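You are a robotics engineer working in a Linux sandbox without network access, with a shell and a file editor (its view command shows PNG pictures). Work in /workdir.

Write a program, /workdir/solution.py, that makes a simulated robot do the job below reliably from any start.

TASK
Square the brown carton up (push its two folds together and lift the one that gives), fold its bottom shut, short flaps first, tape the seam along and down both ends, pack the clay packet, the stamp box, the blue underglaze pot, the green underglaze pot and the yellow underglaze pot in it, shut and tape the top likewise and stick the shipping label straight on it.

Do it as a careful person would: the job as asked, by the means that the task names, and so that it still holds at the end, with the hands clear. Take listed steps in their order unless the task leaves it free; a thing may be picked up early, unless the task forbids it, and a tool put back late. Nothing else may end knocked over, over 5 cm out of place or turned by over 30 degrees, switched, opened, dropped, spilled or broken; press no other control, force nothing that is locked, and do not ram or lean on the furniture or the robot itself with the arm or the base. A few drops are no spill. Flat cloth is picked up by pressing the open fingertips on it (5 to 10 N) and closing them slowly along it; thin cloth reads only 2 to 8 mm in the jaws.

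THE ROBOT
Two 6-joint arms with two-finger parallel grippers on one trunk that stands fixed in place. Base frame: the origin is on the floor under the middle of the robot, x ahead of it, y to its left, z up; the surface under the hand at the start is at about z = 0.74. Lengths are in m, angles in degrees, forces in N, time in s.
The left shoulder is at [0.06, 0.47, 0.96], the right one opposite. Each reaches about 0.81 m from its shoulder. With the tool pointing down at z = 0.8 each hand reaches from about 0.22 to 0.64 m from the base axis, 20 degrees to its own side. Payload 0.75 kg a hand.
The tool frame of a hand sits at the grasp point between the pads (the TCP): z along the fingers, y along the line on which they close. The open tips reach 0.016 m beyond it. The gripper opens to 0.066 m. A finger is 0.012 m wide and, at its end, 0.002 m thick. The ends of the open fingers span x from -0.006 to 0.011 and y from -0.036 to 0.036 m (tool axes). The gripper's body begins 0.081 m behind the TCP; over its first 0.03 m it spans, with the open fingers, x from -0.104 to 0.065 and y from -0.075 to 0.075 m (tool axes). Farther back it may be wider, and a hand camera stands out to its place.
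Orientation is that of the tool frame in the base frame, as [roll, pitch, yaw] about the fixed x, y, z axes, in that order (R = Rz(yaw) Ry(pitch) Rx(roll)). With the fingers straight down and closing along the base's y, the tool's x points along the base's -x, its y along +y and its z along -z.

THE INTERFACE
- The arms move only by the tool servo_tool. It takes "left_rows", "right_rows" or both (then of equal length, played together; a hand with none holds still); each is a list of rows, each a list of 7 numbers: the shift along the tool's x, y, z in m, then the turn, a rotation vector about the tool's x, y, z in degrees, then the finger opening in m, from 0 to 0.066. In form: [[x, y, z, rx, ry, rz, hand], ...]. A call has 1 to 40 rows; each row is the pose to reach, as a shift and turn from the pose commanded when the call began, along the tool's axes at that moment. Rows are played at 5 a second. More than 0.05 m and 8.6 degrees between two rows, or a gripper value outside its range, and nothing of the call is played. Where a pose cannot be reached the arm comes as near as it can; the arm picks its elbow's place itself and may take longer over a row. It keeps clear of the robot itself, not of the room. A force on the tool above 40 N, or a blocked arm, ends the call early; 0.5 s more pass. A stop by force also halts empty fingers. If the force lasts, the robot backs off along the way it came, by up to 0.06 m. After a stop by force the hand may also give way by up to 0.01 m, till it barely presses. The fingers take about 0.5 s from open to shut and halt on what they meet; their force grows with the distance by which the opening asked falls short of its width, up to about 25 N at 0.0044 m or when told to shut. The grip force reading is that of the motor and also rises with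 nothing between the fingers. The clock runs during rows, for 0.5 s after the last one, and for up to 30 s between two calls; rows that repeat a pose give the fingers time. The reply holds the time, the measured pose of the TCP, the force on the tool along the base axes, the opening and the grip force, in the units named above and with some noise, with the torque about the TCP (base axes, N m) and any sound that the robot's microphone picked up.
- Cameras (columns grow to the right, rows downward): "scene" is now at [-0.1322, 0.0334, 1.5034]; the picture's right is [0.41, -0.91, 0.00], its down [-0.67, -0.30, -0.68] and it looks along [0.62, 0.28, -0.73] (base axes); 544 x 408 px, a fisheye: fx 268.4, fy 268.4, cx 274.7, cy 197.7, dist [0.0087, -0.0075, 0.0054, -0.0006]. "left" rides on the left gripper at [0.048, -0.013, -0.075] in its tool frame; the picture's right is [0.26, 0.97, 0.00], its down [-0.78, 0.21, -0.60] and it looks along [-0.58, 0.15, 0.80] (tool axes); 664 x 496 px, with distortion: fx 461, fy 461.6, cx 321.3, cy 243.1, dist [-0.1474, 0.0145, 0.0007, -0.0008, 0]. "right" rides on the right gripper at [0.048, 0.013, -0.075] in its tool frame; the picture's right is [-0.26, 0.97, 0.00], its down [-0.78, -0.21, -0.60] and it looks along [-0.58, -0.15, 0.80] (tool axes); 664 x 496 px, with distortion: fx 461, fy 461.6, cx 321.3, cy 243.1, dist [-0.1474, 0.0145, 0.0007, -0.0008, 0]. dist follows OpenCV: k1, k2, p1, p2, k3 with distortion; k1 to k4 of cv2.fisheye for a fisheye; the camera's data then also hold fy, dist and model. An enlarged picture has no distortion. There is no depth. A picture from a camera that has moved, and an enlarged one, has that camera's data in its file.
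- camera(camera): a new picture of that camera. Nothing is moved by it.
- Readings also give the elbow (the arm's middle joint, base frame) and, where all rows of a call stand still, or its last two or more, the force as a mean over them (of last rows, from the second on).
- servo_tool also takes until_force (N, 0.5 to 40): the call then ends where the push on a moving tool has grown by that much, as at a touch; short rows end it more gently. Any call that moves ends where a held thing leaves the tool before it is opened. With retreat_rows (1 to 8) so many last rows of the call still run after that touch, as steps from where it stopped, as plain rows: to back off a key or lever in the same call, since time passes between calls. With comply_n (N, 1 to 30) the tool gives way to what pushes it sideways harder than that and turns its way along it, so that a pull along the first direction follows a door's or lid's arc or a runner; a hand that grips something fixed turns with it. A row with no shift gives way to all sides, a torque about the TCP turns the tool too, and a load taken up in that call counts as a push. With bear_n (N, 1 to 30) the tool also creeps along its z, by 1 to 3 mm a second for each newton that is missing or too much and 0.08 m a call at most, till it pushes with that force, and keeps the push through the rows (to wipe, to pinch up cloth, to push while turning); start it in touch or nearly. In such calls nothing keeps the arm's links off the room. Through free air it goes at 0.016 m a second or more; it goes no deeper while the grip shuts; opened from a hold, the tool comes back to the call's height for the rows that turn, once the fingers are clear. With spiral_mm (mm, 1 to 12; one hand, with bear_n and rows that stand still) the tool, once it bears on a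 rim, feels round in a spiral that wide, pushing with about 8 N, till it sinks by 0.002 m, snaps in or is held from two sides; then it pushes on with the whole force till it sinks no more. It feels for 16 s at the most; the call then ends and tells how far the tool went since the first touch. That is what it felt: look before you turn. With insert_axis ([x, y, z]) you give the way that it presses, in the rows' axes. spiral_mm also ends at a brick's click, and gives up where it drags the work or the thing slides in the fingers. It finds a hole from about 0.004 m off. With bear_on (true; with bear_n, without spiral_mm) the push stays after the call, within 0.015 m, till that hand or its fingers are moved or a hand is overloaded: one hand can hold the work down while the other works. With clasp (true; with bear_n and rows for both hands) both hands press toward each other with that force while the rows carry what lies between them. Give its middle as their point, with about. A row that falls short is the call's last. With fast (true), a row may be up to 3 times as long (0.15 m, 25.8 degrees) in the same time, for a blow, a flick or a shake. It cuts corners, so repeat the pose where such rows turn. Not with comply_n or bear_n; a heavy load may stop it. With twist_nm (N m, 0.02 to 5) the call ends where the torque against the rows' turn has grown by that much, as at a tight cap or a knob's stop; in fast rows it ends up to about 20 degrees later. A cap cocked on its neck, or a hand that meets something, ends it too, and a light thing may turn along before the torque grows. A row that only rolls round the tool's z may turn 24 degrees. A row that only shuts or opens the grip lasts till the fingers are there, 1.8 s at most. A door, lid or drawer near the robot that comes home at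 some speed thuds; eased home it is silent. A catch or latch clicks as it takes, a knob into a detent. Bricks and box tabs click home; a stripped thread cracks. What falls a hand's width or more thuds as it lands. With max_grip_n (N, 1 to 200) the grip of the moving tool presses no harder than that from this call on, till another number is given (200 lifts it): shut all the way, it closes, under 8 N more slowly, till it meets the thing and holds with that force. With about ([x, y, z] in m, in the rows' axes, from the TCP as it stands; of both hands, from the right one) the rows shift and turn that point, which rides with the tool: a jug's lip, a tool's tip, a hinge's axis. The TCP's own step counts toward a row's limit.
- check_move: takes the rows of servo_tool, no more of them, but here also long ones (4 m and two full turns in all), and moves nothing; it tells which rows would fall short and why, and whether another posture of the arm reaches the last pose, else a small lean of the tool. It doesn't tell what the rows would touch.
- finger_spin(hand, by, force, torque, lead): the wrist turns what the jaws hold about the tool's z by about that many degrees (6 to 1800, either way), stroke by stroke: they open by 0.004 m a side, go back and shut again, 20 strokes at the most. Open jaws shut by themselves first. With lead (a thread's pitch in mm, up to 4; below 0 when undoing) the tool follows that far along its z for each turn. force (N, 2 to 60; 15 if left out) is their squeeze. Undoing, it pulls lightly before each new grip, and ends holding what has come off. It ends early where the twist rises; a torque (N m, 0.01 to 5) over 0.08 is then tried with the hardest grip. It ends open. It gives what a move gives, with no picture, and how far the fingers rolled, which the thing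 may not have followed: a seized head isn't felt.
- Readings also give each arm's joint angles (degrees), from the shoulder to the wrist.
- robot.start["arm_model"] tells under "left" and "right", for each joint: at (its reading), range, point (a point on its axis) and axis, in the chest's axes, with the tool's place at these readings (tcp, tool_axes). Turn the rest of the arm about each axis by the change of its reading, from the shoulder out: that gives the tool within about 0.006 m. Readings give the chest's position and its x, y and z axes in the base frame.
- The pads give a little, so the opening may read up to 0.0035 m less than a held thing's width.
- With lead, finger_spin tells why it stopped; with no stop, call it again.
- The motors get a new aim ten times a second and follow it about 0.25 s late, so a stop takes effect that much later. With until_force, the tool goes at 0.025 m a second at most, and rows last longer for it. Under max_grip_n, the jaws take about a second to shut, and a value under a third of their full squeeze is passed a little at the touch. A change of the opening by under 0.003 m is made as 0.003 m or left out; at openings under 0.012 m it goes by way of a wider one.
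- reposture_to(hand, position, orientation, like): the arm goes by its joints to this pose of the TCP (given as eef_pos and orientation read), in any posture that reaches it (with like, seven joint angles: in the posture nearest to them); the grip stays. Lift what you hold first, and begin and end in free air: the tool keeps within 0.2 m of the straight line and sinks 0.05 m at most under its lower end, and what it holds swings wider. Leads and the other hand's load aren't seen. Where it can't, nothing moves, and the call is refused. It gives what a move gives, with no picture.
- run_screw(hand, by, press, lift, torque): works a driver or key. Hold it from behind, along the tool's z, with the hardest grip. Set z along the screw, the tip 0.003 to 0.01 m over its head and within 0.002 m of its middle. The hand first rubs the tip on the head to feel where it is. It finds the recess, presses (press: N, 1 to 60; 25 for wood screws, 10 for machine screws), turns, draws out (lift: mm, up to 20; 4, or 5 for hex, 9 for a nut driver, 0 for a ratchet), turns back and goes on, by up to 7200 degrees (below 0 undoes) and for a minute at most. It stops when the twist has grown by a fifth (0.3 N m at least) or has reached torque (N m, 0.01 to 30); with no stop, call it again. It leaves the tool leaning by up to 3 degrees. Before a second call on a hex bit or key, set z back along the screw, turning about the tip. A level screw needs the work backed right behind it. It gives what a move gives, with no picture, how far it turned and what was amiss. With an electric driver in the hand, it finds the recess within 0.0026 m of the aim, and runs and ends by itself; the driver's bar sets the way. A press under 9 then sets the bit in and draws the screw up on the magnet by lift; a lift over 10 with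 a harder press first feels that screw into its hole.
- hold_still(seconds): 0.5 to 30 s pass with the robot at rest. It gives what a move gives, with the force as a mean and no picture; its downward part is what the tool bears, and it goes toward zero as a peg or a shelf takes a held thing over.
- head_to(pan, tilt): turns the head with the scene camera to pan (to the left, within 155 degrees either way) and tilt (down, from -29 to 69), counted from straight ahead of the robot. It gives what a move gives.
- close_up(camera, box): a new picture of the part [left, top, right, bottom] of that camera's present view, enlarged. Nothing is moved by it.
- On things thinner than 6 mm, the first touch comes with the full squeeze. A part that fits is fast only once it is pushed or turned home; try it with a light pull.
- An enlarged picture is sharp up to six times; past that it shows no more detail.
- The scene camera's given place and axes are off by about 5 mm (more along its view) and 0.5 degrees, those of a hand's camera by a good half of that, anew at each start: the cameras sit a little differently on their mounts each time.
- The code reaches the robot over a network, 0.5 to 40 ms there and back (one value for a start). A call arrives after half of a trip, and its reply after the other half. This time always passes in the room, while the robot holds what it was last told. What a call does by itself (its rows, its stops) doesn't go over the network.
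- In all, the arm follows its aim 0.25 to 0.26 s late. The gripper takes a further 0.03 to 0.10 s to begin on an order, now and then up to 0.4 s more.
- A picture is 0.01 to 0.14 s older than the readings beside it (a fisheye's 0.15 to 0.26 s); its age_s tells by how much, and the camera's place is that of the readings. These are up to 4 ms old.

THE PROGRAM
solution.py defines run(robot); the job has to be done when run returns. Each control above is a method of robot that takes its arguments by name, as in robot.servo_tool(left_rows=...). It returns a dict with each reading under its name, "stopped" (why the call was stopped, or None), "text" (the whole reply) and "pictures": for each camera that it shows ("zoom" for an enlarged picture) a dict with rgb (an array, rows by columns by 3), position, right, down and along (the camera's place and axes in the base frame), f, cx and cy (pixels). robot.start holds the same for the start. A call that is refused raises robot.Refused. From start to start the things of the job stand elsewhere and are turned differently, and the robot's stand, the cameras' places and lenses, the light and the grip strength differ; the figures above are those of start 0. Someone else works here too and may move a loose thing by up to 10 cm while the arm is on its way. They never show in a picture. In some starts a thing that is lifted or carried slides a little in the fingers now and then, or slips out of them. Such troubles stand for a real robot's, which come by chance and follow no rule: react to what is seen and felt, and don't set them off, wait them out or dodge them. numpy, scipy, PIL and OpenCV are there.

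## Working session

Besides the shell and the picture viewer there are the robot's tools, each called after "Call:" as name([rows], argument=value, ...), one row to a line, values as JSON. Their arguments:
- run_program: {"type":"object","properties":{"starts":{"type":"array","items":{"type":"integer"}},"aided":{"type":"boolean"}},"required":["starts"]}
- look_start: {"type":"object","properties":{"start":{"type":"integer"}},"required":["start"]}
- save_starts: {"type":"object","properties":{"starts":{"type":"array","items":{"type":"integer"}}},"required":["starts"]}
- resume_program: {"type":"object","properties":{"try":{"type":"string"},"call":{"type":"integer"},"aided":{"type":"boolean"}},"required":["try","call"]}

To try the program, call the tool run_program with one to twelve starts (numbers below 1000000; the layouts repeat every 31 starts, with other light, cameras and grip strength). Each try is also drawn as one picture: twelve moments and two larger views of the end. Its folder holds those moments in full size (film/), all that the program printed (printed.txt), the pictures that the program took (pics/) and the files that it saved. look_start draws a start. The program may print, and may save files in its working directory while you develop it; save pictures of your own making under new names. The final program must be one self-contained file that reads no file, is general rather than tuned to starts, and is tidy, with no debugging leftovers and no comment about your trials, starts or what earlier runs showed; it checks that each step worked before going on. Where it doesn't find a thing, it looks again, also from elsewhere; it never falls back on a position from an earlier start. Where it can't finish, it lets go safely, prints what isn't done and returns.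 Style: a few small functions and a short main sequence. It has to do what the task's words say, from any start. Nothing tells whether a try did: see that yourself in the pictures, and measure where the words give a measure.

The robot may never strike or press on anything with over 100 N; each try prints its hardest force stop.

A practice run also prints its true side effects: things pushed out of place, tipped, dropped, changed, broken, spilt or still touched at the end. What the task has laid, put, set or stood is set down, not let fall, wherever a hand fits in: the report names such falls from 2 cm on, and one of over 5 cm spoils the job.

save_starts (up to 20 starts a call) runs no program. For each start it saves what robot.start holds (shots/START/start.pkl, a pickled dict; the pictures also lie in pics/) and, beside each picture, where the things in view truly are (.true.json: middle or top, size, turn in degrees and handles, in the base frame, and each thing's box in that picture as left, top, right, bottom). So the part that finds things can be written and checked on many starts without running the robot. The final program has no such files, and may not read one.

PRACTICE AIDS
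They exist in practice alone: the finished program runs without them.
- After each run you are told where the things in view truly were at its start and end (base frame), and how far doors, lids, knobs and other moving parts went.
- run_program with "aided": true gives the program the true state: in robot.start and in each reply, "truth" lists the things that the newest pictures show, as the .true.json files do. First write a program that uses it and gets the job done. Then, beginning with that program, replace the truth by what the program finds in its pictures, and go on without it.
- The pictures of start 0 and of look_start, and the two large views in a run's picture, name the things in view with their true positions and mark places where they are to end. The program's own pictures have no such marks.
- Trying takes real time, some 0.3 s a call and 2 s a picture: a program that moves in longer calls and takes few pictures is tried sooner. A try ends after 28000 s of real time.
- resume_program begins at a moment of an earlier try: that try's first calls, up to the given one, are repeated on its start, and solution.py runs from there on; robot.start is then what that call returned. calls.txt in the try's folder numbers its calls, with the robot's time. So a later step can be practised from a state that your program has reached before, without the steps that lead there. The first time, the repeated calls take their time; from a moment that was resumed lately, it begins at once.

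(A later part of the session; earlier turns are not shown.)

Call:
run_program(starts=[25,26,27,28,29,30,0,2], aided=true)

```text
start 25: the program ran to its end; ended at 1138 s after 552 calls; force stops 0; side effects: none; picture: runs/130_start25/film.png
truly, at the start (base frame, m): brown carton middle [0.436, -0.124, 0.742], turned -66.0 degrees; clay packet middle [0.44, 0.231, 0.759], turned 4.0 degrees; brown carton inside top [0.39, -0.144, 0.818], turned -66.0 degrees; stamp box middle [0.547, 0.088, 0.756], turned -177.0 degrees; blue underglaze pot middle [0.614, 0.274, 0.763], turned 154.0 degrees; green underglaze pot middle [0.324, 0.137, 0.763], turned 137.0 degrees; yellow underglaze pot middle [0.417, 0.065, 0.763], turned -142.0 degrees; shipping label middle [0.657, 0.114, 0.815], turned -93.0 degrees; brown carton left bottom flap middle [0.339, -0.128, 0.748], turned to 0.0 degrees (shut 90.0, open 0.0); brown carton front bottom flap middle [0.35, -0.161, 0.742], turned to 0.0 degrees (shut 90.0, open 0.0); brown carton left wall middle [0.422, -0.092, 0.748], turned to 2.0 degrees (shut 90.0, open 0.0); brown carton back bottom flap middle [0.41, -0.299, 0.751], turned to 0.0 degrees (shut 90.0, open 0.0); brown carton left top flap middle [0.504, -0.056, 0.748], turned to 0.0 degrees (shut 90.0, open 0.0); brown carton front top flap middle [0.522, -0.086, 0.742], turned to 0.0 degrees (shut 90.0, open 0.0); brown carton back wall middle [0.496, -0.261, 0.751], turned to 178.0 degrees (shut 90.0, open 0.0); brown carton back top flap middle [0.582, -0.224, 0.751], turned to 0.0 degrees (shut 90.0, open 0.0)
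truly, at the end (base frame, m): brown carton middle [0.433, -0.038, 0.797], turned -40.0 degrees; green underglaze pot middle [0.38, -0.102, 0.766], turned -171.0 degrees; shipping label middle [0.404, -0.079, 0.855], turned -130.0 degrees; middle mould piece middle [0.485, 0.613, 0.779], turned -98.0 degrees; middle mould piece middle [0.55, 0.528, 0.779], turned -85.0 degrees; red tape gun middle [0.537, -0.482, 0.769], turned 7.0 degrees; brown carton back top flap middle [0.363, -0.13, 0.853], turned to 90.3 degrees (shut 90.0, open 0.0); brown carton back wall middle [0.339, -0.16, 0.797], turned to 92.4 degrees (shut 90.0, open 0.0); brown carton right top flap middle [0.441, -0.147, 0.846], turned to 94.6 degrees (shut 90.0, open 0.0); red wedge middle [0.475, 0.736, 0.797], turned -90.0 degrees; brown carton right wall middle [0.471, -0.171, 0.797], turned to 87.6 degrees (shut 90.0, open 0.0)
truly, parts that move: brown carton left bottom flap turns from 90 (shut) to 0 (open) degrees: 0 at the start, -2.2 to 155.4 on the way, 89.7 at the end; brown carton front bottom flap turns from 90 (shut) to 0 (open) degrees: 0 at the start, -31 to 90.5 on the way, 90 at the end; brown carton left wall turns from 90 (shut) to 0 (open) degrees: 2 at the start, 2 to 135 on the way, 87.6 at the end; brown carton back bottom flap turns from 90 (shut) to 0 (open) degrees: 0 at the start, -34.1 to 90.5 on the way, 90 at the end; brown carton left top flap turns from 90 (shut) to 0 (open) degrees: 0 at the start, -84.8 to 146.6 on the way, 90 at the end; brown carton front top flap turns from 90 (shut) to 0 (open) degrees: 0 at the start, -126.7 to 90.4 on the way, 90.3 at the end; brown carton back wall turns from 90 (shut) to 0 (open) degrees: 178 at the start, 45 to 178 on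 the way, 92.4 at the end; brown carton back top flap turns from 90 (shut) to 0 (open) degrees: 0 at the start, -30 to 90.5 on the way, 90.3 at the end

start 26: the program ran to its end; ended at 1142 s after 558 calls; force stops 0; side effects: none; picture: runs/130_start26/film.png
truly, at the start (base frame, m): brown carton middle [0.457, -0.056, 0.742], turned -95.0 degrees; clay packet middle [0.411, 0.22, 0.759], turned -68.0 degrees; brown carton inside top [0.407, -0.051, 0.818], turned -95.0 degrees; stamp box middle [0.466, 0.117, 0.756], turned 72.0 degrees; blue underglaze pot middle [0.314, 0.242, 0.763], turned 171.0 degrees; green underglaze pot middle [0.417, 0.303, 0.763], turned 5.0 degrees; yellow underglaze pot middle [0.306, 0.144, 0.763], turned 133.0 degrees; shipping label middle [0.587, 0.221, 0.815], turned -104.0 degrees; brown carton left bottom flap middle [0.37, -0.012, 0.748], turned to 0.0 degrees (shut 90.0, open 0.0); brown carton front bottom flap middle [0.363, -0.047, 0.742], turned to 0.0 degrees (shut 90.0, open 0.0); brown carton back bottom flap middle [0.349, -0.196, 0.751], turned to 0.0 degrees (shut 90.0, open 0.0); brown carton left wall middle [0.46, -0.021, 0.748], turned to 2.0 degrees (shut 90.0, open 0.0); brown carton back wall middle [0.442, -0.205, 0.751], turned to 178.0 degrees (shut 90.0, open 0.0); label feeder middle [0.613, 0.215, 0.777], turned -104.0 degrees; middle mould piece middle [0.5, 0.529, 0.779], turned -85.0 degrees; brown carton left top flap middle [0.549, -0.029, 0.748], turned to 0.0 degrees (shut 90.0, open 0.0)
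truly, at the end (base frame, m): brown carton middle [0.436, -0.041, 0.797], turned -39.0 degrees; green underglaze pot middle [0.388, -0.097, 0.766], turned 59.0 degrees; shipping label middle [0.409, -0.084, 0.855], turned -130.0 degrees; middle mould piece middle [0.435, 0.614, 0.779], turned -98.0 degrees; red tape gun middle [0.449, -0.537, 0.769], turned 13.0 degrees; middle mould piece middle [0.5, 0.529, 0.779], turned -85.0 degrees; red wedge middle [0.425, 0.736, 0.797], turned -90.0 degrees; brown carton back top flap middle [0.367, -0.133, 0.853], turned to 90.0 degrees (shut 90.0, open 0.0); brown carton back wall middle [0.343, -0.163, 0.797], turned to 92.1 degrees (shut 90.0, open 0.0); pressure block middle [0.545, 0.615, 0.775], turned -86.0 degrees; brown carton right top flap middle [0.446, -0.15, 0.846], turned to 94.5 degrees (shut 90.0, open 0.0); brown carton right wall middle [0.476, -0.173, 0.797], turned to 87.9 degrees (shut 90.0, open 0.0)
truly, parts that move: brown carton left bottom flap turns from 90 (shut) to 0 (open) degrees: 0 at the start, -2.6 to 155.8 on the way, 89.7 at the end; brown carton front bottom flap turns from 90 (shut) to 0 (open) degrees: 0 at the start, -31.8 to 90.6 on the way, 90 at the end; brown carton back bottom flap turns from 90 (shut) to 0 (open) degrees: 0 at the start, -31.2 to 90.5 on the way, 90 at the end; brown carton left wall turns from 90 (shut) to 0 (open) degrees: 2 at the start, 2 to 135 on the way, 87.9 at the end; brown carton back wall turns from 90 (shut) to 0 (open) degrees: 178 at the start, 45 to 178 on the way, 92.1 at the end; brown carton left top flap turns from 90 (shut) to 0 (open) degrees: 0 at the start, -85.4 to 146.5 on the way, 90 at the end; brown carton right bottom flap turns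 from 90 (shut) to 0 (open) degrees: -0 at the start, -0 to 159 on the way, 89.7 at the end; brown carton front top flap turns from 90 (shut) to 0 (open) degrees: 0 at the start, -122.3 to 90.4 on the way, 90.3 at the end

start 27: the program ran to its end; ended at 1112 s after 550 calls; force stops 1, the hardest at 59 N; side effects: none; picture: runs/130_start27/film.png
truly, at the start (base frame, m): brown carton middle [0.475, -0.103, 0.742], turned -90.0 degrees; clay packet middle [0.563, 0.27, 0.759], turned -24.0 degrees; brown carton inside top [0.425, -0.103, 0.818], turned -90.0 degrees; stamp box middle [0.509, 0.12, 0.756], turned 61.0 degrees; blue underglaze pot middle [0.313, 0.274, 0.763], turned 174.0 degrees; green underglaze pot middle [0.47, 0.254, 0.763], turned 130.0 degrees; yellow underglaze pot middle [0.382, 0.046, 0.763], turned -95.0 degrees; shipping label middle [0.635, 0.142, 0.815], turned -90.0 degrees; brown carton left bottom flap middle [0.385, -0.068, 0.748], turned to 0.0 degrees (shut 90.0, open 0.0); brown carton front bottom flap middle [0.381, -0.103, 0.742], turned to 0.0 degrees (shut 90.0, open 0.0); brown carton left wall middle [0.475, -0.068, 0.748], turned to 2.0 degrees (shut 90.0, open 0.0); brown carton back bottom flap middle [0.381, -0.253, 0.751], turned to 0.0 degrees (shut 90.0, open 0.0); label feeder middle [0.661, 0.142, 0.777], turned -90.0 degrees; brown carton back wall middle [0.475, -0.253, 0.751], turned to 178.0 degrees (shut 90.0, open 0.0); middle mould piece middle [0.55, 0.528, 0.779], turned -85.0 degrees; brown carton left top flap middle [0.565, -0.068, 0.748], turned to 0.0 degrees (shut 90.0, open 0.0)
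truly, at the end (base frame, m): brown carton middle [0.43, -0.034, 0.797], turned -36.0 degrees; green underglaze pot middle [0.382, -0.099, 0.766], turned -173.0 degrees; shipping label middle [0.411, -0.074, 0.855], turned -126.0 degrees; middle mould piece middle [0.485, 0.613, 0.779], turned -98.0 degrees; red tape gun middle [0.525, -0.489, 0.769], turned 11.0 degrees; middle mould piece middle [0.55, 0.528, 0.779], turned -85.0 degrees; brown carton back top flap middle [0.366, -0.13, 0.853], turned to 90.4 degrees (shut 90.0, open 0.0); brown carton back wall middle [0.343, -0.16, 0.797], turned to 92.0 degrees (shut 90.0, open 0.0); red wedge middle [0.475, 0.736, 0.797], turned -90.0 degrees; brown carton right top flap middle [0.446, -0.142, 0.846], turned to 94.6 degrees (shut 90.0, open 0.0)
truly, parts that move: brown carton left bottom flap turns from 90 (shut) to 0 (open) degrees: 0 at the start, -3.9 to 155.6 on the way, 89.7 at the end; brown carton front bottom flap turns from 90 (shut) to 0 (open) degrees: 0 at the start, -31.9 to 90.8 on the way, 90 at the end; brown carton left wall turns from 90 (shut) to 0 (open) degrees: 2 at the start, 2 to 135 on the way, 88 at the end; brown carton back bottom flap turns from 90 (shut) to 0 (open) degrees: 0 at the start, -32.9 to 90.5 on the way, 90 at the end; brown carton back wall turns from 90 (shut) to 0 (open) degrees: 178 at the start, 45 to 178 on the way, 92 at the end; brown carton left top flap turns from 90 (shut) to 0 (open) degrees: 0 at the start, -85.5 to 146.5 on the way, 92.3 at the end; brown carton front top flap turns from 90 (shut) to 0 (open) degrees: 0 at the start, -125.2 to 90.5 on the way, 90.4 at the end; brown carton right bottom flap turns from 90 (shut) to 0 (open) degrees: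 -0 at the start, -0 to 159.1 on the way, 89.7 at the end

start 28: the program ran to its end; ended at 1109 s after 551 calls; force stops 0; side effects: none; picture: runs/130_start28/film.png
truly, at the start (base frame, m): brown carton middle [0.526, -0.205, 0.742], turned -90.0 degrees; clay packet middle [0.319, 0.145, 0.759], turned -176.0 degrees; brown carton inside top [0.476, -0.205, 0.818], turned -90.0 degrees; stamp box middle [0.408, 0.107, 0.756], turned -24.0 degrees; blue underglaze pot middle [0.326, -0.006, 0.763], turned 50.0 degrees; green underglaze pot middle [0.505, 0.124, 0.763], turned 15.0 degrees; yellow underglaze pot middle [0.336, -0.184, 0.763], turned 122.0 degrees; shipping label middle [0.612, 0.079, 0.815], turned -104.0 degrees; brown carton left bottom flap middle [0.435, -0.17, 0.748], turned to 0.0 degrees (shut 90.0, open 0.0); brown carton front bottom flap middle [0.432, -0.206, 0.742], turned to 0.0 degrees (shut 90.0, open 0.0); brown carton left wall middle [0.525, -0.17, 0.748], turned to 2.0 degrees (shut 90.0, open 0.0); brown carton back bottom flap middle [0.433, -0.355, 0.751], turned to 0.0 degrees (shut 90.0, open 0.0); brown carton back wall middle [0.527, -0.355, 0.751], turned to 178.0 degrees (shut 90.0, open 0.0); brown carton left top flap middle [0.615, -0.169, 0.748], turned to 0.0 degrees (shut 90.0, open 0.0); brown carton front top flap middle [0.619, -0.204, 0.742], turned to 0.0 degrees (shut 90.0, open 0.0); brown carton back top flap middle [0.621, -0.354, 0.751], turned to 0.0 degrees (shut 90.0, open 0.0)
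truly, at the end (base frame, m): brown carton middle [0.434, -0.057, 0.797], turned -41.0 degrees; green underglaze pot middle [0.386, -0.11, 0.766], turned 66.0 degrees; shipping label middle [0.41, -0.096, 0.855], turned -131.0 degrees; middle mould piece middle [0.435, 0.513, 0.779], turned -98.0 degrees; red wedge middle [0.425, 0.636, 0.797], turned -90.0 degrees; middle mould piece middle [0.5, 0.428, 0.779], turned -85.0 degrees; pressure block middle [0.545, 0.515, 0.775], turned -86.0 degrees; red tape gun middle [0.499, -0.562, 0.769], turned 21.0 degrees; slip funnel middle [0.425, 0.687, 0.769], turned -90.0 degrees; brown carton back top flap middle [0.361, -0.147, 0.853], turned to 90.5 degrees (shut 90.0, open 0.0); brown carton back wall middle [0.336, -0.176, 0.797], turned to 91.5 degrees (shut 90.0, open 0.0); brown carton right top flap middle [0.44, -0.165, 0.846], turned to 94.6 degrees (shut 90.0, open 0.0); slip funnel middle [0.425, 0.733, 0.769], turned -90.0 degrees; brown carton right wall middle [0.47, -0.189, 0.797], turned to 88.5 degrees (shut 90.0, open 0.0); funnel stand middle [0.425, 0.732, 0.751], turned -90.0 degrees
truly, parts that move: brown carton left bottom flap turns from 90 (shut) to 0 (open) degrees: 0 at the start, -2.5 to 155.6 on the way, 89.7 at the end; brown carton front bottom flap turns from 90 (shut) to 0 (open) degrees: 0 at the start, -31.4 to 90.8 on the way, 90 at the end; brown carton left wall turns from 90 (shut) to 0 (open) degrees: 2 at the start, 2 to 135 on the way, 88.5 at the end; brown carton back bottom flap turns from 90 (shut) to 0 (open) degrees: 0 at the start, -32 to 90.6 on the way, 90 at the end; brown carton back wall turns from 90 (shut) to 0 (open) degrees: 178 at the start, 45 to 178 on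 the way, 91.5 at the end; brown carton left top flap turns from 90 (shut) to 0 (open) degrees: 0 at the start, -84.6 to 146.6 on the way, 93.3 at the end; brown carton front top flap turns from 90 (shut) to 0 (open) degrees: 0 at the start, -126.3 to 90.6 on the way, 90.5 at the end; brown carton back top flap turns from 90 (shut) to 0 (open) degrees: 0 at the start, -29.4 to 90.8 on the way, 90.5 at the end

start 29: the program ran to its end; ended at 810 s after 415 calls; force stops 0; side effects: carton right top is still touched; picture: runs/130_start29/film.png
truly, at the start (base frame, m): clay packet middle [0.361, 0.208, 0.759], turned 133.0 degrees; brown carton inside top [0.416, -0.067, 0.818], turned -99.0 degrees; stamp box middle [0.478, 0.199, 0.756], turned 85.0 degrees; blue underglaze pot middle [0.393, 0.317, 0.763], turned 101.0 degrees; green underglaze pot middle [0.444, 0.104, 0.763], turned 153.0 degrees; yellow underglaze pot middle [0.513, 0.293, 0.763], turned -92.0 degrees; shipping label middle [0.654, 0.251, 0.815], turned -80.0 degrees; brown carton left bottom flap middle [0.381, -0.026, 0.748], turned to 0.0 degrees (shut 90.0, open 0.0); brown carton front bottom flap middle [0.372, -0.06, 0.742], turned to 0.0 degrees (shut 90.0, open 0.0); brown carton back bottom flap middle [0.349, -0.208, 0.751], turned to 0.0 degrees (shut 90.0, open 0.0); brown carton left wall middle [0.47, -0.04, 0.748], turned to 2.0 degrees (shut 90.0, open 0.0); brown carton back wall middle [0.442, -0.223, 0.751], turned to 178.0 degrees (shut 90.0, open 0.0); middle mould piece middle [0.55, 0.578, 0.779], turned -85.0 degrees; label feeder middle [0.68, 0.255, 0.777], turned -80.0 degrees; brown carton left top flap middle [0.559, -0.053,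 0.748], turned to 0.0 degrees (shut 90.0, open 0.0); brown carton front top flap middle [0.557, -0.088, 0.742], turned to 0.0 degrees (shut 90.0, open 0.0)
truly, at the end (base frame, m): brown carton middle [0.454, 0.064, 0.799], turned -92.0 degrees; clay packet middle [0.404, 0.116, 0.767], turned 91.0 degrees; brown carton inside top [0.377, 0.066, 0.75], turned -92.0 degrees; stamp box middle [0.389, -0.007, 0.766], turned 92.0 degrees; blue underglaze pot middle [0.277, 0.541, 0.763], turned 102.0 degrees; green underglaze pot middle [0.352, 0.451, 0.763], turned 154.0 degrees; yellow underglaze pot middle [0.433, 0.539, 0.763], turned -92.0 degrees; shipping label middle [0.654, 0.251, 0.815], turned -80.0 degrees; brown carton right top flap middle [0.373, -0.076, 0.878], turned to -50.3 degrees (shut 90.0, open 0.0); brown carton right wall middle [0.373, -0.048, 0.801], turned to 87.5 degrees (shut 90.0, open 0.0); brown carton back top flap middle [0.295, 0.066, 0.893], turned to -8.7 degrees (shut 90.0, open 0.0); brown carton back wall middle [0.301, 0.064, 0.8], turned to 92.5 degrees (shut 90.0, open 0.0); brown carton front top flap middle [0.491, 0.064, 0.867], turned to -71.1 degrees (shut 90.0, open 0.0); brown carton back bottom flap middle [0.339, 0.061, 0.744], turned to 89.7 degrees (shut 90.0, open 0.0); brown carton front bottom flap middle [0.416, 0.065, 0.744], turned to 89.9 degrees (shut 90.0, open 0.0); brown carton left bottom flap middle [0.382, 0.137, 0.746], turned to 89.7 degrees (shut 90.0, open 0.0)
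truly, parts that move: brown carton left bottom flap turns from 90 (shut) to 0 (open) degrees: 0 at the start, -1.7 to 153.4 on the way, 89.7 at the end; brown carton front bottom flap turns from 90 (shut) to 0 (open) degrees: 0 at the start, -33.9 to 90.6 on the way, 89.9 at the end; brown carton back bottom flap turns from 90 (shut) to 0 (open) degrees: 0 at the start, -31.6 to 90.5 on the way, 89.7 at the end; brown carton left wall turns from 90 (shut) to 0 (open) degrees: 2 at the start, 2 to 135 on the way, 87.5 at the end; brown carton back wall turns from 90 (shut) to 0 (open) degrees: 178 at the start, 45 to 178 on the way, 92.5 at the end; brown carton left top flap turns from 90 (shut) to 0 (open) degrees: 0 at the start, -84.8 to 1.4 on the way, -48.4 at the end; brown carton front top flap turns from 90 (shut) to 0 (open) degrees: 0 at the start, -122.2 to 1.6 on the way, -71.1 at the end; brown carton right bottom flap turns from 90 (shut) to 0 (open) degrees: -0 at the start, -0 to 159.7 on the way, 89.7 at the end

start 30: the program ran to its end; ended at 1102 s after 537 calls; force stops 0; side effects: none; picture: runs/130_start30/film.png
truly, at the start (base frame, m): brown carton middle [0.475, -0.053, 0.742], turned -90.0 degrees; clay packet middle [0.383, 0.2, 0.759], turned -173.0 degrees; brown carton inside top [0.425, -0.053, 0.818], turned -90.0 degrees; stamp box middle [0.578, 0.299, 0.756], turned -81.0 degrees; blue underglaze pot middle [0.477, 0.337, 0.763], turned -27.0 degrees; green underglaze pot middle [0.32, 0.306, 0.763], turned 95.0 degrees; yellow underglaze pot middle [0.572, 0.086, 0.763], turned -109.0 degrees; shipping label middle [0.635, 0.192, 0.815], turned -90.0 degrees; brown carton left bottom flap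 middle [0.385, -0.018, 0.748], turned to 0.0 degrees (shut 90.0, open 0.0); brown carton front bottom flap middle [0.381, -0.053, 0.742], turned to 0.0 degrees (shut 90.0, open 0.0); brown carton left wall middle [0.475, -0.018, 0.748], turned to 2.0 degrees (shut 90.0, open 0.0); brown carton back bottom flap middle [0.381, -0.203, 0.751], turned to 0.0 degrees (shut 90.0, open 0.0); label feeder middle [0.661, 0.192, 0.777], turned -90.0 degrees; brown carton left top flap middle [0.565, -0.018, 0.748], turned to 0.0 degrees (shut 90.0, open 0.0); brown carton back wall middle [0.475, -0.203, 0.751], turned to 178.0 degrees (shut 90.0, open 0.0); brown carton front top flap middle [0.569, -0.053, 0.742], turned to 0.0 degrees (shut 90.0, open 0.0)
truly, at the end (base frame, m): brown carton middle [0.443, -0.036, 0.797], turned -42.0 degrees; green underglaze pot middle [0.394, -0.089, 0.766], turned 146.0 degrees; shipping label middle [0.411, -0.076, 0.855], turned -133.0 degrees; red tape gun middle [0.526, -0.44, 0.769], turned 13.0 degrees; middle mould piece middle [0.485, 0.664, 0.779], turned -98.0 degrees; middle mould piece middle [0.55, 0.579, 0.779], turned -85.0 degrees; brown carton back top flap middle [0.37, -0.126, 0.853], turned to 90.3 degrees (shut 90.0, open 0.0); brown carton back wall middle [0.344, -0.154, 0.797], turned to 92.5 degrees (shut 90.0, open 0.0); brown carton right top flap middle [0.447, -0.146, 0.846], turned to 94.6 degrees (shut 90.0, open 0.0); brown carton right wall middle [0.476, -0.17, 0.797], turned to 87.5 degrees (shut 90.0, open 0.0)
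truly, parts that move: brown carton left bottom flap turns from 90 (shut) to 0 (open) degrees: 0 at the start, -1.3 to 156.1 on the way, 89.7 at the end; brown carton front bottom flap turns from 90 (shut) to 0 (open) degrees: 0 at the start, -31.5 to 90.5 on the way, 90 at the end; brown carton left wall turns from 90 (shut) to 0 (open) degrees: 2 at the start, 2 to 135 on the way, 87.5 at the end; brown carton back bottom flap turns from 90 (shut) to 0 (open) degrees: 0 at the start, -32.6 to 90.5 on the way, 90 at the end; brown carton left top flap turns from 90 (shut) to 0 (open) degrees: 0 at the start, -84.4 to 146.6 on the way, 90.6 at the end; brown carton back wall turns from 90 (shut) to 0 (open) degrees: 178 at the start, 45 to 178 on the way, 92.5 at the end; brown carton front top flap turns from 90 (shut) to 0 (open) degrees: 0 at the start, -125.8 to 90.4 on the way, 90.4 at the end; brown carton right bottom flap turns from 90 (shut) to 0 (open) degrees: -0 at the start, -0 to 158.7 on the way, 89.7 at the end

start 0: the program ran to its end; ended at 1140 s after 549 calls; force stops 0; side effects: none; picture: runs/130_start0/film.png
truly, at the start (base frame, m): brown carton middle [0.505, -0.124, 0.742], turned -101.0 degrees; clay packet middle [0.501, 0.228, 0.759], turned 25.0 degrees; brown carton inside top [0.457, -0.115, 0.818], turned -101.0 degrees; stamp box middle [0.595, 0.136, 0.756], turned 179.0 degrees; blue underglaze pot middle [0.381, 0.132, 0.763], turned 164.0 degrees; green underglaze pot middle [0.59, 0.282, 0.763], turned 2.0 degrees; yellow underglaze pot middle [0.491, 0.107, 0.763], turned -40.0 degrees; shipping label middle [0.692, 0.205, 0.815], turned -115.0 degrees; brown carton left bottom flap middle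 [0.424, -0.073, 0.748], turned to 0.0 degrees (shut 90.0, open 0.0); brown carton front bottom flap middle [0.413, -0.107, 0.742], turned to 0.0 degrees (shut 90.0, open 0.0); brown carton back bottom flap middle [0.386, -0.254, 0.751], turned to 0.0 degrees (shut 90.0, open 0.0); brown carton left wall middle [0.512, -0.09, 0.748], turned to 2.0 degrees (shut 90.0, open 0.0); brown carton back wall middle [0.478, -0.272, 0.751], turned to 178.0 degrees (shut 90.0, open 0.0); label feeder middle [0.716, 0.194, 0.777], turned -115.0 degrees; middle mould piece middle [0.6, 0.529, 0.779], turned -85.0 degrees; brown carton left top flap middle [0.6, -0.106, 0.748], turned to 0.0 degrees (shut 90.0, open 0.0)
truly, at the end (base frame, m): brown carton middle [0.48, -0.036, 0.797], turned -40.0 degrees; green underglaze pot middle [0.438, -0.089, 0.766], turned 60.0 degrees; shipping label middle [0.454, -0.076, 0.855], turned -131.0 degrees; middle mould piece middle [0.535, 0.614, 0.779], turned -98.0 degrees; brown carton back top flap middle [0.411, -0.128, 0.853], turned to 90.3 degrees (shut 90.0, open 0.0); middle mould piece middle [0.6, 0.529, 0.779], turned -85.0 degrees; brown carton back wall middle [0.386, -0.158, 0.797], turned to 92.5 degrees (shut 90.0, open 0.0); brown carton right top flap middle [0.489, -0.145, 0.846], turned to 94.6 degrees (shut 90.0, open 0.0); red wedge middle [0.525, 0.736, 0.797], turned -90.0 degrees
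truly, parts that move: brown carton left bottom flap turns from 90 (shut) to 0 (open) degrees: 0 at the start, -3.8 to 147 on the way, 89.7 at the end; brown carton front bottom flap turns from 90 (shut) to 0 (open) degrees: 0 at the start, -30.3 to 90.4 on the way, 90 at the end; brown carton back bottom flap turns from 90 (shut) to 0 (open) degrees: 0 at the start, -30.1 to 90.5 on the way, 90 at the end; brown carton left wall turns from 90 (shut) to 0 (open) degrees: 2 at the start, 2 to 135 on the way, 87.5 at the end; brown carton back wall turns from 90 (shut) to 0 (open) degrees: 178 at the start, 45 to 178 on the way, 92.5 at the end; brown carton left top flap turns from 90 (shut) to 0 (open) degrees: 0 at the start, -84.6 to 146.6 on the way, 90.9 at the end; brown carton front top flap turns from 90 (shut) to 0 (open) degrees: 0 at the start, -123.5 to 90.4 on the way, 90.4 at the end; brown carton right bottom flap turns from 90 (shut) to 0 (open) degrees: -0 at the start, -0.4 to 158.3 on the way, 89.7 at the end

start 2: the program ran to its end; ended at 1116 s after 539 calls; force stops 0; side effects: none; picture: runs/130_start2/film.png
truly, at the start (base frame, m): brown carton middle [0.48, -0.156, 0.742], turned -82.0 degrees; clay packet middle [0.501, 0.221, 0.759], turned 177.0 degrees; brown carton inside top [0.431, -0.163, 0.818], turned -82.0 degrees; stamp box middle [0.509, 0.056, 0.756], turned -89.0 degrees; blue underglaze pot middle [0.349, 0.126, 0.763], turned -142.0 degrees; green underglaze pot middle [0.418, 0.014, 0.763], turned -58.0 degrees; yellow underglaze pot middle [0.426, 0.182, 0.763], turned 85.0 degrees; shipping label middle [0.616, 0.2, 0.815], turned -93.0 degrees; brown carton left bottom flap middle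 [0.387, -0.134, 0.748], turned to 0.0 degrees (shut 90.0, open 0.0); brown carton front bottom flap middle [0.388, -0.169, 0.742], turned to 0.0 degrees (shut 90.0, open 0.0); brown carton back bottom flap middle [0.408, -0.317, 0.751], turned to 0.0 degrees (shut 90.0, open 0.0); brown carton left wall middle [0.476, -0.121, 0.748], turned to 2.0 degrees (shut 90.0, open 0.0); brown carton back wall middle [0.501, -0.304, 0.751], turned to 178.0 degrees (shut 90.0, open 0.0); brown carton left top flap middle [0.565, -0.109, 0.748], turned to 0.0 degrees (shut 90.0, open 0.0); brown carton front top flap middle [0.573, -0.143, 0.742], turned to 0.0 degrees (shut 90.0, open 0.0); brown carton back top flap middle [0.594, -0.292, 0.751], turned to 0.0 degrees (shut 90.0, open 0.0)
truly, at the end (base frame, m): brown carton middle [0.439, -0.043, 0.797], turned -40.0 degrees; green underglaze pot middle [0.391, -0.099, 0.766], turned -5.0 degrees; shipping label middle [0.409, -0.085, 0.855], turned -130.0 degrees; middle mould piece middle [0.485, 0.563, 0.779], turned -98.0 degrees; middle mould piece middle [0.55, 0.478, 0.779], turned -85.0 degrees; red wedge middle [0.475, 0.686, 0.797], turned -90.0 degrees; brown carton back top flap middle [0.371, -0.136, 0.853], turned to 90.2 degrees (shut 90.0, open 0.0); brown carton back wall middle [0.346, -0.165, 0.797], turned to 92.4 degrees (shut 90.0, open 0.0); brown carton right top flap middle [0.449, -0.152, 0.846], turned to 94.7 degrees (shut 90.0, open 0.0); pressure block middle [0.595, 0.565, 0.775], turned -86.0 degrees; slip funnel middle [0.475, 0.737, 0.769], turned -90.0 degrees; brown carton right wall middle [0.479, -0.175, 0.797], turned to 87.6 degrees (shut 90.0, open 0.0)
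truly, parts that move: brown carton left bottom flap turns from 90 (shut) to 0 (open) degrees: 0 at the start, -1.8 to 156.8 on the way, 89.7 at the end; brown carton front bottom flap turns from 90 (shut) to 0 (open) degrees: 0 at the start, -30 to 90.5 on the way, 90 at the end; brown carton back bottom flap turns from 90 (shut) to 0 (open) degrees: 0 at the start, -33.4 to 90.5 on the way, 89.8 at the end; brown carton left wall turns from 90 (shut) to 0 (open) degrees: 2 at the start, 2 to 135 on the way, 87.6 at the end; brown carton back wall turns from 90 (shut) to 0 (open) degrees: 178 at the start, 45 to 178 on the way, 92.4 at the end; brown carton left top flap turns from 90 (shut) to 0 (open) degrees: 0 at the start, -85.7 to 146.6 on the way, 90.3 at the end; brown carton front top flap turns from 90 (shut) to 0 (open) degrees: 0 at the start, -125.8 to 90.4 on the way, 90.3 at the end; brown carton back top flap turns from 90 (shut) to 0 (open) degrees: 0 at the start, -30.7 to 90.5 on the way, 90.2 at the end
```

```bash
cd /workdir && python3 dev/s.py 130 | sed 's/#[a-z0-9]*:[0-9]* //g'; tail -30 runs/130_start29/printed.txt | cut -c1-250; grep -n -i "stop" runs/130_start27/printed.txt | cut -c1-250
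```

```text
130_start0 c28/28 c28/28 off L p581,155,796 e7,-3,25 r-1,-2,0 f-9,6,14 w66 |; f f t34 o97 t91 bbb b bb g [True] b w23,23,22,22 b (0.0) bbbb bbbbb bb b bb g [True] b w22,21,21,21 bb stuck -1,29 -0.4 0.66; 
130_start2 c34/35 c29/34 f f t33 o93 t90 bbb b bb g [True] b w20,20,19,19 b (0.002) bbbb bbbbb bb b bb g [True] b w18,18,18,17 bb stuck 0,26 -0.4 0.84; 
130_start25 c31/32 c35/35 !60 lift>gets_through l the held thing left the to; f f t34 o96 t92 bbb b bb g [True] b w18,18,17,17 b (-0.002) bbbb bbbbb bb b bb g [True] b w17,17,17,16 bb stuck 0,28 0.4 0.84; 
130_start26 c32/32 c33/33 !83 fly>gets_through l the held thing left the to; f f t38 o96 t92 bbb b bb g [True] b w22,21,21,20 b (0.002) bbbb bbbbb bb b bb g !451 try_gun>gets_through r the held thing left the to; g [True] b w18,18,17,17 bb stuck -2,27 -0.0 0.84; 
130_start27 c30/33 c33/34 f f t35 o94 t91 bbb b bb g [True] b w21,21,20,20 b (-0.002) bbbb bb !339 lift>gets_through l the force on the tool pass; off L p372,422,794 e0,0,0 r0,0,0 f-5,2,19 w65 |; bbb bb b bb g [True] b w18,18,18,18 bb stuck -5,33 0.0 0.82; 
130_start28 c32/33 c28/29 f f t34 o96 t91 bbb b bb g [True] b w17,16,15,15 b (-0.0) bbbb bbbbb bb b bb g [True] b w15,15,15,15 bb stuck -4,40 0.0 0.63; 
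130_start29 c27/27 c28/28 f f t37 o94 t92 bbb b bb g [True] b w19,18,18,18 b (0.001) bbbb bbb FAILURE the yellow pot cannot be picked up [main, 2286, persist, 2125, pack_all, 1991, pack, 1972, pick, 1890]; 
130_start30 c31/34 c34/35 f f t36 o98 t92 bbb b bb g [True] b w23,23,23,22 b (0.003) bbbb bbbbb bb b bb g [True] b w20,20,21,21 bb stuck 1,27 -0.4 0.84; 
```

```bash
cd /workdir && cat dev/p5_items.py; cat dev/p2_moves.py
```

```text
# ---------------------------------------------------------------- the goods

CARRY_HEIGHT, PARKED = TABLE + 0.14, 0.345

# The way of each just over the carton's floor (along the seam, across it); it pushes the one before to the end wall.
# The flat goods lie at the ends, so that the short flaps have room to fold in.
PACKING = {'stamp box': [(-0.042, 0.016)], 'clay packet': [(0.028, 0.016), (-0.028, 0.016), (0.05, 0.016)],
           'yellow pot': [(-0.018, 0.016), (0.034, 0.016), (0.025, 0.049)],
           'blue pot': [(-0.024, 0.008), (-0.036, 0.016), (-0.026, 0.045)], 'green pot': [(0, 0)]}

# Points on the outside of the open hand (tool axes): the fingers, the rail and the two cameras.
HAND_POINTS = np.array([(x, y * side, z) for side in (1, -1) for x, y, z in (
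    (0, 0.036, 0.016), (0, 0.046, -0.012), (0, 0.056, -0.04), (0.02, 0.075, -0.07), (-0.02, 0.075, -0.07), (0.065, 0.025, -0.063), (-0.104, 0.025, -0.096))])

# How a hand takes one of the goods: its closing line turned from the good's width, its lean about that line, and its roll.
Grasp = namedtuple('Grasp', 'arm twist lean roll')


def grasp_way(grasp, good, grip=None):
    toward = azimuth(good.p - grasp.arm.shoulder)
    closing = heading(toward + 90 + wrap(good.yaw + grasp.twist - toward - 90, 180))
    R = rot(closing, grasp.lean) @ rot(np.cross(Z, closing), grasp.roll) @ frame(-Z, closing)
    return Way(level(good.p, TABLE + good.kind.grasp), R, grip)


def within_reach(arm, way):
    return arm.reaches(way) and arm.reaches(way._replace(p=level(way.p, CARRY_HEIGHT)))


def choose_grasp(bench, name, arms):
    """The most upright grasp that is within reach and keeps clear of the neighbours."""
    good, blocks, pot = bench.goods[name], bench.blocks(name), is_round(bench.goods[name].kind)

    def awkwardness(g):
        return abs(g.lean) + 3 * abs(g.roll) + (0 if pot else 1.5 * abs(g.twist)) + 35 * arms.index(g.arm)

    options = product(arms, range(-90, 90, 15) if pot else range(-16, 17, 8), range(-40, 41, 5), [0] if pot else range(-16, 17, 4))
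    best, lowest = None, np.inf
    for grasp in sorted(map(Grasp._make, options), key=awkwardness):
        if awkwardness(grasp) > lowest:
            break
        way = grasp_way(grasp, good)
        if within_reach(grasp.arm, way):
            cost = awkwardness(grasp) + 3000 * max(0, 0.012 - clearance(way.p + HAND_POINTS @ way.R.T, blocks)) + 2 * abs(way.R[0, 1])
            if cost < lowest:
                best, lowest = grasp, cost
    if best is None:
        raise Failure(f'the {name} is out of reach')
    return best


def travel(bot, arm, way, height):
    """Up to that height, and on it to over way."""
    if arm.goal.p[2] < height - 0.005:
        bot.fly({arm: arm.touch(level(arm.goal.p, height) + arm.goal.R @ Z * TIP, arm.goal.R)})
    bot.swing({arm: way._replace(p=level(way.p, height))})


def holds(arm, kind):
    return -0.008 < arm.width - kind.width < 0.005


def look_closely(bot, arm, way, name, good, height):
    travel(bot, arm, way, height)
    bot.fly({arm: Way(way.p - way.R @ vec(-0.012, 0, 0.04) + Z * abs(way.R[2, 0]) * 0.03)})
    seen = fit_good(bot.picture(arm), GOODS[name], [good], 0.02, good.kind)
    log('   seen', name, seen and (mm(seen.p - good.p), round(seen.yaw - good.yaw), round(seen.score, 2), seen.kind.height))
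    return seen


def lift(bot, arm, way, kind, height):
    """Close the jaws at way. True if they come up with a thing of that kind."""
    bot.fly({arm: way._replace(p=way.p - way.R @ Z * 0.04)}, 0.1)
    if not bot.gets_through({arm: way}, 0.06) or norm(arm.p - way.p) > 0.012:
        log('   off', arm)
        return False
    arm.trim(0.5)
    bot.move({arm: [Way(grip=0)] * 6}, max_grip_n=18)
    log('   grip', arm.width)
    if not holds(arm, kind):
        return False
    arm.hold(kind.weight, ZERO, ZERO)
    drawn = way.p - way.R @ Z * 0.04
    bot.move({arm: [Way(drawn), Way(level(drawn, height))]}, 0.12)
    return holds(arm, kind)


def let_go(bot, arm, opening, height):
    arm.hold(0, ZERO, ZERO)
    bot.move({arm: [Way(grip=opening)] * 3}, max_grip_n=200)
    bot.fly({arm: arm.touch(level(arm.goal.p, height) + arm.goal.R @ Z * TIP, arm.goal.R, None, ZERO)}, 0.12)


def pick(bot, bench, name, arms, height):
    for _ in range(6):
        good, grasp = bench.goods[name], choose_grasp(bench, name, arms)
        arm, way = grasp.arm, grasp_way(grasp, good, OPEN)
        seen = look_closely(bot, arm, way, name, good, height)
        if seen and seen.kind is not good.kind:
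            bench.goods[name] = seen
        elif seen and lift(bot, arm, Way(level(seen.p, way.p[2]), rot(Z, seen.yaw - good.yaw) @ way.R), good.kind, height):
            return grasp
        else:
            let_go(bot, arm, OPEN, height)
            bot.rest(arm)
            bench.see_good(name)
    raise Failure(f'the {name} cannot be picked up')


def set_down(bot, arm, kind, point, height):
    for _ in range(3):
        if bot.gets_through({arm: Way(point - Z * 0.002)}, 0.04, until_force=14) or arm.p[2] < point[2] + 0.013:
            break
    log('   down', arm)
    let_go(bot, arm, kind.width + 0.008, height)


def look_for_dropped(bot, bench, name):
    for arm in bot.arms:
        if arm.weight:
            bench.goods[name] = bench.goods[name]._replace(p=level(arm.p, TABLE))
            let_go(bot, arm, OPEN, max(arm.p[2], TOP_UP + 0.12))
            bot.rest(arm)
    bench.see_good(name)


def parking_spots(bench):
    """Along the near edge, to the left of where the carton will be handled."""
    for y in (0.54, 0.45, 0.36, 0.63):
        near = max(0.275, bench.near + (0.035 if y < bench.left + 0.04 else -0.08))
        yield from (vec(x, y, TABLE) for x in np.arange(near, bench.near + 0.25, 0.01))


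def handover_spots(bench):
    """Beside the flat carton, the nearest to the left arm first."""
    spots = [vec(x, y, TABLE) for x in np.arange(bench.near + 0.05, 0.56, 0.02) for y in np.arange(-0.14, 0.16, 0.02)]
    flat = Block(bench.flat.p, bench.flat.yaw, 0.38, 0.26, 0.01)
    return sorted((p for p in spots if clearance(p, [flat]) > 0.05), key=lambda p: norm(p - bench.bot.left.shoulder))


def choose_spot(bench, name, grasp, held):
    """A free spot, and the waypoint that stands the good on it."""
    arm, kind, blocks = grasp.arm, bench.goods[name].kind, bench.blocks(name)
    room = np.array([(x * 0.053, y * (kind.length / 2 + 0.015), 0.01) for x, y in product(np.linspace(-1, 1, 7), repeat=2)])
    upright = rot(held[:, 1] * (1, 1, 0), grasp.lean) @ frame(-Z, held[:, 1])
    parking = product((90, -90, 0, 180), parking_spots(bench)) if arm.sign > 0 else []
    nearer = ((azimuth(held[:, 1]) + turn, spot) for spot in handover_spots(bench) for turn in (0, 20, -20, 40, -40))
    for yaw, spot in chain(parking, nearer):
        way = Way(level(spot, TABLE + kind.grasp), rot(Z, yaw - azimuth(held[:, 1])) @ upright)
        if within_reach(arm, way) and clearance(spot + room @ rot(Z, -yaw), blocks) > 0:
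            return Good(spot, yaw, 1, kind), way
    raise Failure(f'there is no room for the {name}')


def shift(bot, bench, name):
    """Carry one of the goods to a parking spot, or with the right hand to where the left one reaches it."""
    grasp = pick(bot, bench, name, bot.arms, CARRY_HEIGHT)
    arm = grasp.arm
    good, way = choose_spot(bench, name, grasp, arm.goal.R)
    travel(bot, arm, way, CARRY_HEIGHT)
    bot.fly({arm: Way(way.p + Z * 0.02)}, 0.1)
    set_down(bot, arm, good.kind, way.p, CARRY_HEIGHT)
    bench.goods[name] = good
    if good.p[1] < PARKED:
        bot.rest(arm)
        bench.see_good(name)


def clear_the_table(bot, bench):
    """Stand the goods aside, the nearest to the left arm first."""
    for _ in range(12):
        waiting = [name for name, good in bench.goods.items() if good.p[1] < PARKED]
        if not waiting:
            return
        name = min(waiting, key=lambda name: norm(bench.goods[name].p - bot.left.shoulder))
        try:
            shift(bot, bench, name)
        except Dropped:
            look_for_dropped(bot, bench, name)
        except Blocked:
            bot.back_off(*bot.arms)
            bench.see_good(name)
    raise Failure('the goods cannot be stood aside')


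def pack(bot, bench, name, box):
    left, height = bot.left, box.top[2] + 0.12
    bench.see_good(name)
    pick(bot, bench, name, [left], height)
    kind = bench.goods[name].kind
    path = [level(box.top + box.t * t + box.s * s, TABLE + 0.01 + kind.grasp) for t, s in PACKING[name]]
    travel(bot, left, Way(path[0], frame(-Z, x=-box.s)), height)
    bot.fly({left: Way(path[0] + Z * 0.07)}, 0.12)
    for up in (0.02, 0.028):
        bot.gets_through({left: [Way(point + Z * up) for point in path]}, 0.05)
        log('   in', left)
        if norm((left.p - path[-1])[:2]) < 0.014:
            break
    set_down(bot, left, kind, path[-1], height)
    del bench.goods[name]


def pack_all(bot, bench):
    """The left hand packs, while the right one holds the carton by a flap."""
    for name in [name for name in PACKING for _ in range(3)]:
        try:
            if name in bench.goods:
                pack(bot, bench, name, bench.see_box(LAID_OUT, -50, free=()))
        except Dropped:
            if clearance(level(bot.left.p, TABLE), [Block(bench.box.top, azimuth(bench.box.t), LENGTH, WIDTH, HEIGHT)]) < -0.01:
                let_go(bot, bot.left, bench.goods.pop(name).kind.width, TOP_UP + 0.12)
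            else:
                look_for_dropped(bot, bench, name)
        except Blocked:
            bot.back_off(bot.left)
    if bench.goods:
        raise Failure('the goods keep slipping')
    let_go_of_short_flaps(bot, [bot.right], bench.box, 50)


# ---------------------------------------------------------------- moving the upright carton

# The clasp: its turn from the seam, and how far the fingertips are from the carton's middle and below its top.
SLANT, CLASP_REACH, CLASP_DEPTH = 34.7, 0.107, 0.066


def along_short_flaps(bot, box, angle, radius, opening, lift=0):
    """Each hand along a short flap that leans outward by angle, the flap between its jaws."""
    ways = {}
    for arm in bot.arms:
        along = Z * cos(angle) + np.cross(Z, box.s) * arm.sign * sin(angle)
        R = frame(-along, x=-box.s)
        ways[arm] = arm.touch(box.top - Z * 0.004 + box.t * arm.sign * LENGTH / 2 + along * radius + R @ Z * TIP, R, opening, Z * lift)
    return ways


def only(arms, ways):
    return {arm: ways[arm] for arm in arms}


def pinch_short_flaps(bot, arms, box, angle):
    bot.swing(only(arms, along_short_flaps(bot, box, angle, 0.14, OPEN)))
    bot.fly(only(arms, along_short_flaps(bot, box, angle, 0.055, OPEN)), 0.1)
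    bot.move({arm: [Way(grip=grip) for grip in (0.045, 0.03, 0.02, 0.012, 0, 0, 0)] for arm in arms})


def bend_short_flaps(bot, box, start, end):
    bot.move(together([along_short_flaps(bot, box, angle, 0.055, 0) for angle in np.linspace(start, end, 6)]), 0.06)


def carry(bot, box, goal, angle, lift=0.5):
    """Move the carton, and shear it, by its pinched short flaps."""
    turns = [wrap(azimuth(b) - azimuth(a)) for a, b in zip(box[1:3], goal[1:3])]
    path = [Box(box.top + (goal.top - box.top) * k + Z * 0.003, rot(Z, turns[0] * k) @ box.t, rot(Z, turns[1] * k) @ box.s) for k in np.linspace(0, 1, 7)]
    bot.move(together([along_short_flaps(bot, at, angle, 0.055, 0, lift) for at in path] + [along_short_flaps(bot, goal, angle, 0.055, 0)]), 0.06)


def let_go_of_short_flaps(bot, arms, box, angle):
    bot.move(only(arms, together([along_short_flaps(bot, box, angle, radius, opening)
                                  for radius, opening in ((0.055, 0.02), (0.055, 0.04), (0.055, 0.06), (0.14, 0.06))])), 0.1)


def skew(box):
    """By how much the short walls are turned from square."""
    return wrap(azimuth(box.s) - azimuth(box.t) + 90)


def near_to(box, goal, slack=1):
    return max(norm(box.top - goal.top) / 0.02, abs(wrap(azimuth(box.t) - azimuth(goal.t))) / 4, abs(skew(box)) / 6.5) < slack


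def bring_to(bot, bench, goal, long, short=0):
    """Stand the open carton at goal."""
    for _ in range(4):
        if near_to(bench.see_box(long, short), goal):
            return
        pinch_short_flaps(bot, bot.arms, bench.box, -short)
        carry(bot, bench.box, goal, -short, 0.5 if bench.goods else 2)
        let_go_of_short_flaps(bot, bot.arms, goal, -short)
        bench.box = goal._replace(flaps=bench.box.flaps)
    raise Failure('the carton cannot be moved into place')


def clasp(bot, centre, direction, roll, force=0, gap=0.0, tilt=6):
    """The open jaws astride two opposite corners; at roll 0 the cameras are up, at -180 down."""
    ways, facing = {}, heading(min(direction, 105))
    for arm in bot.arms:
        out, back = heading(direction) * arm.sign, facing * arm.sign
        R = rot(np.cross(back, Z), tilt) @ rot(facing, roll) @ frame(-back, x=Z)
        ways[arm] = at_tip(centre + out * CLASP_REACH + back * gap, R, OPEN, -out * force, across=-0.01)
    return ways


def take_by_corners(bot, bench, force):
    for aside in (0, 4, -4, 7):
        box = bench.see_box(bench.box.flaps[::2], 90)
        centre, direction = box.top - Z * CLASP_DEPTH, azimuth(box.t) - SLANT + aside
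        bot.swing(clasp(bot, centre + Z * 0.09, direction, 12, 0, 0.075))
        bot.fly(clasp(bot, centre + Z * 0.035, direction, 12, 0, 0.045))
        bot.move(together([clasp(bot, centre, direction, 12, 0, 0.015), clasp(bot, centre, direction, 12, force)]), 0.04)
        log('   clasp', round(norm(bot.left.tip() - bot.right.tip()) - 2 * CLASP_REACH, 3), *bot.arms); bot.angles()
        if norm(bot.left.tip() - bot.right.tip()) < 2 * CLASP_REACH + 0.018:
            return centre, direction
        unclasp(bot, centre, direction, 12)
    raise Failure('the carton cannot be clasped')


def unclasp(bot, centre, direction, roll):
    bot.fly(together([clasp(bot, centre + Z * up, direction, roll, 0, gap, tilt) for up, gap, tilt in ((0, 0, 6), (0.005, 0.02, 6), (0.035, 0.05, 8), (0.12, 0.075, 30))]), 0.1)


def slide_to(bot, bench, goal):
    """Put the half-shut carton back by its corners if it has strayed from goal."""
    for _ in range(3):
        if near_to(bench.box, goal, 2):
            return
        start, first = take_by_corners(bot, bench, 3)
        end, last = goal.top - Z * CLASP_DEPTH, azimuth(goal.t) - SLANT
        bot.move(together([clasp(bot, start + (end - start) * k, first + (last - first) * k, 12, 3) for k in np.linspace(0, 1, 5)]), 0.05)
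        unclasp(bot, end, last, 12)
        bench.box = goal._replace(flaps=bench.box.flaps)
        bench.see_box(bench.box.flaps[::2], 92)
    raise Failure('the carton cannot be slid into place')


def turn_over(bot, bench):
    """Clasp the carton by two corners, lift it, roll it over and set it on its bottom."""
    centre, direction = take_by_corners(bot, bench, 8)
    air = vec(max(0.35, bench.near + 0.04), -0.04, 0.99)
    end = level(air, TABLE + CLASP_DEPTH + 0.008)
    bot.move(together([clasp(bot, *pose, 15) for pose in ((centre, direction, 12), (centre + Z * 0.04, direction, 12), (air, 100, 12), (air, 100, -78), (air, 100, -168), (end + Z * 0.03, 100, -168))]))
    log('   turned', *bot.arms); bot.angles()
    bot.move(clasp(bot, end, 100, -168, 15), 0.04)
    log('   set', *bot.arms); bot.angles()
    unclasp(bot, end, 100, -168)
    bench.box = box_at(level(air, TOP_UP), 70)
```

View /workdir/runs/130_start29/film.png

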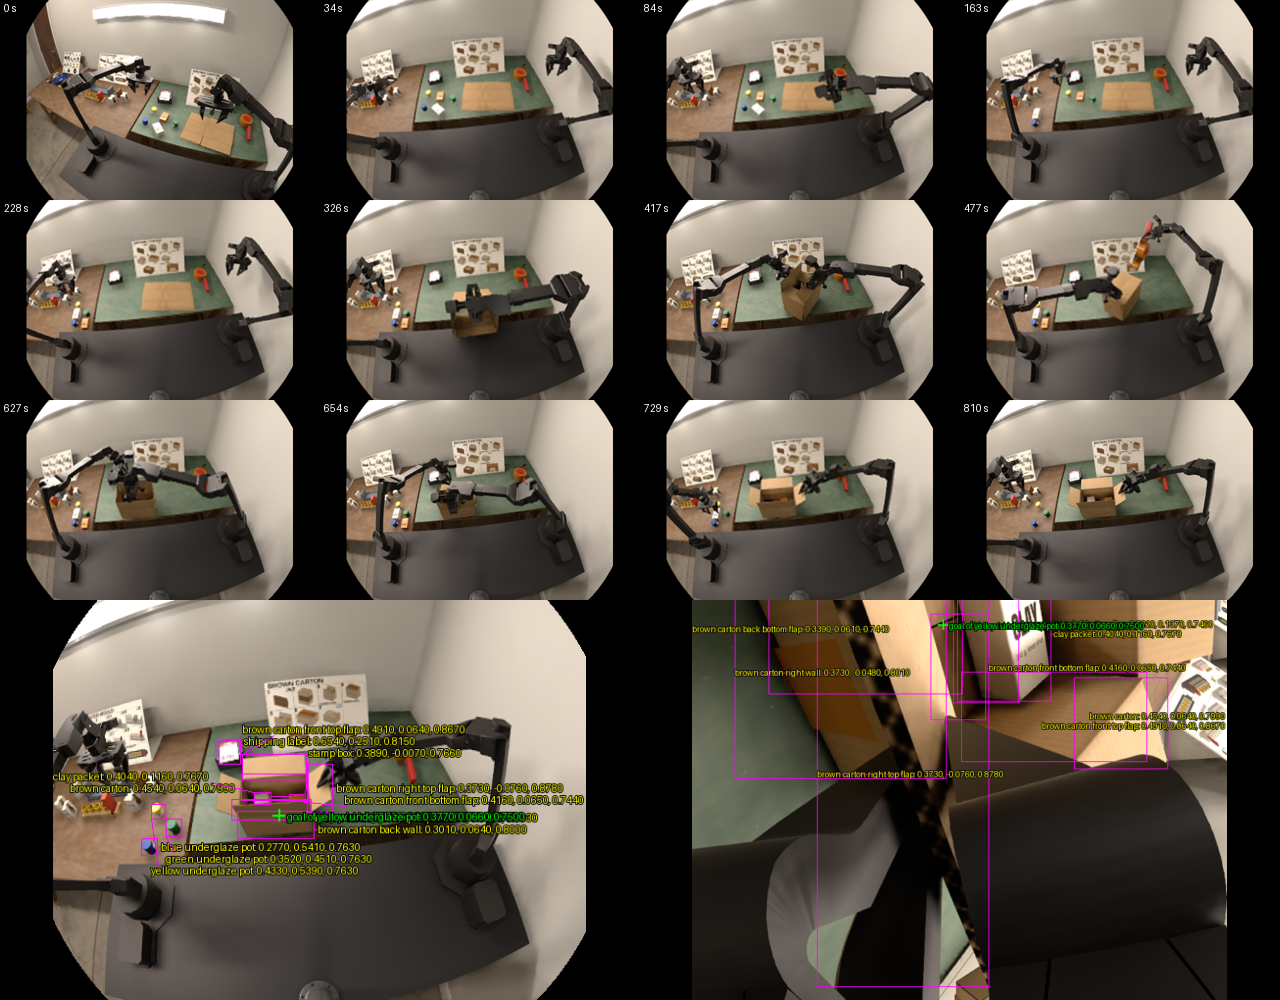

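```bash
cd /workdir && tail -32 runs/130_start29/printed.txt | cut -c1-200; echo; grep -n -B4 -A6 "force on the tool" runs/130_start27/printed.txt | cut -c1-250; echo;  grep -n -B4 -A6 "off L" runs/130_start0/printed.txt | cut -c1-250; tail -5 runs/130_start29/calls.txt | cut -c1-200
```

```text
411 805.6 s servo_tool
412 807.5 s servo_tool
413 808.5 s servo_tool
414 810.0 s servo_tool
415 810.0 s close_up
```

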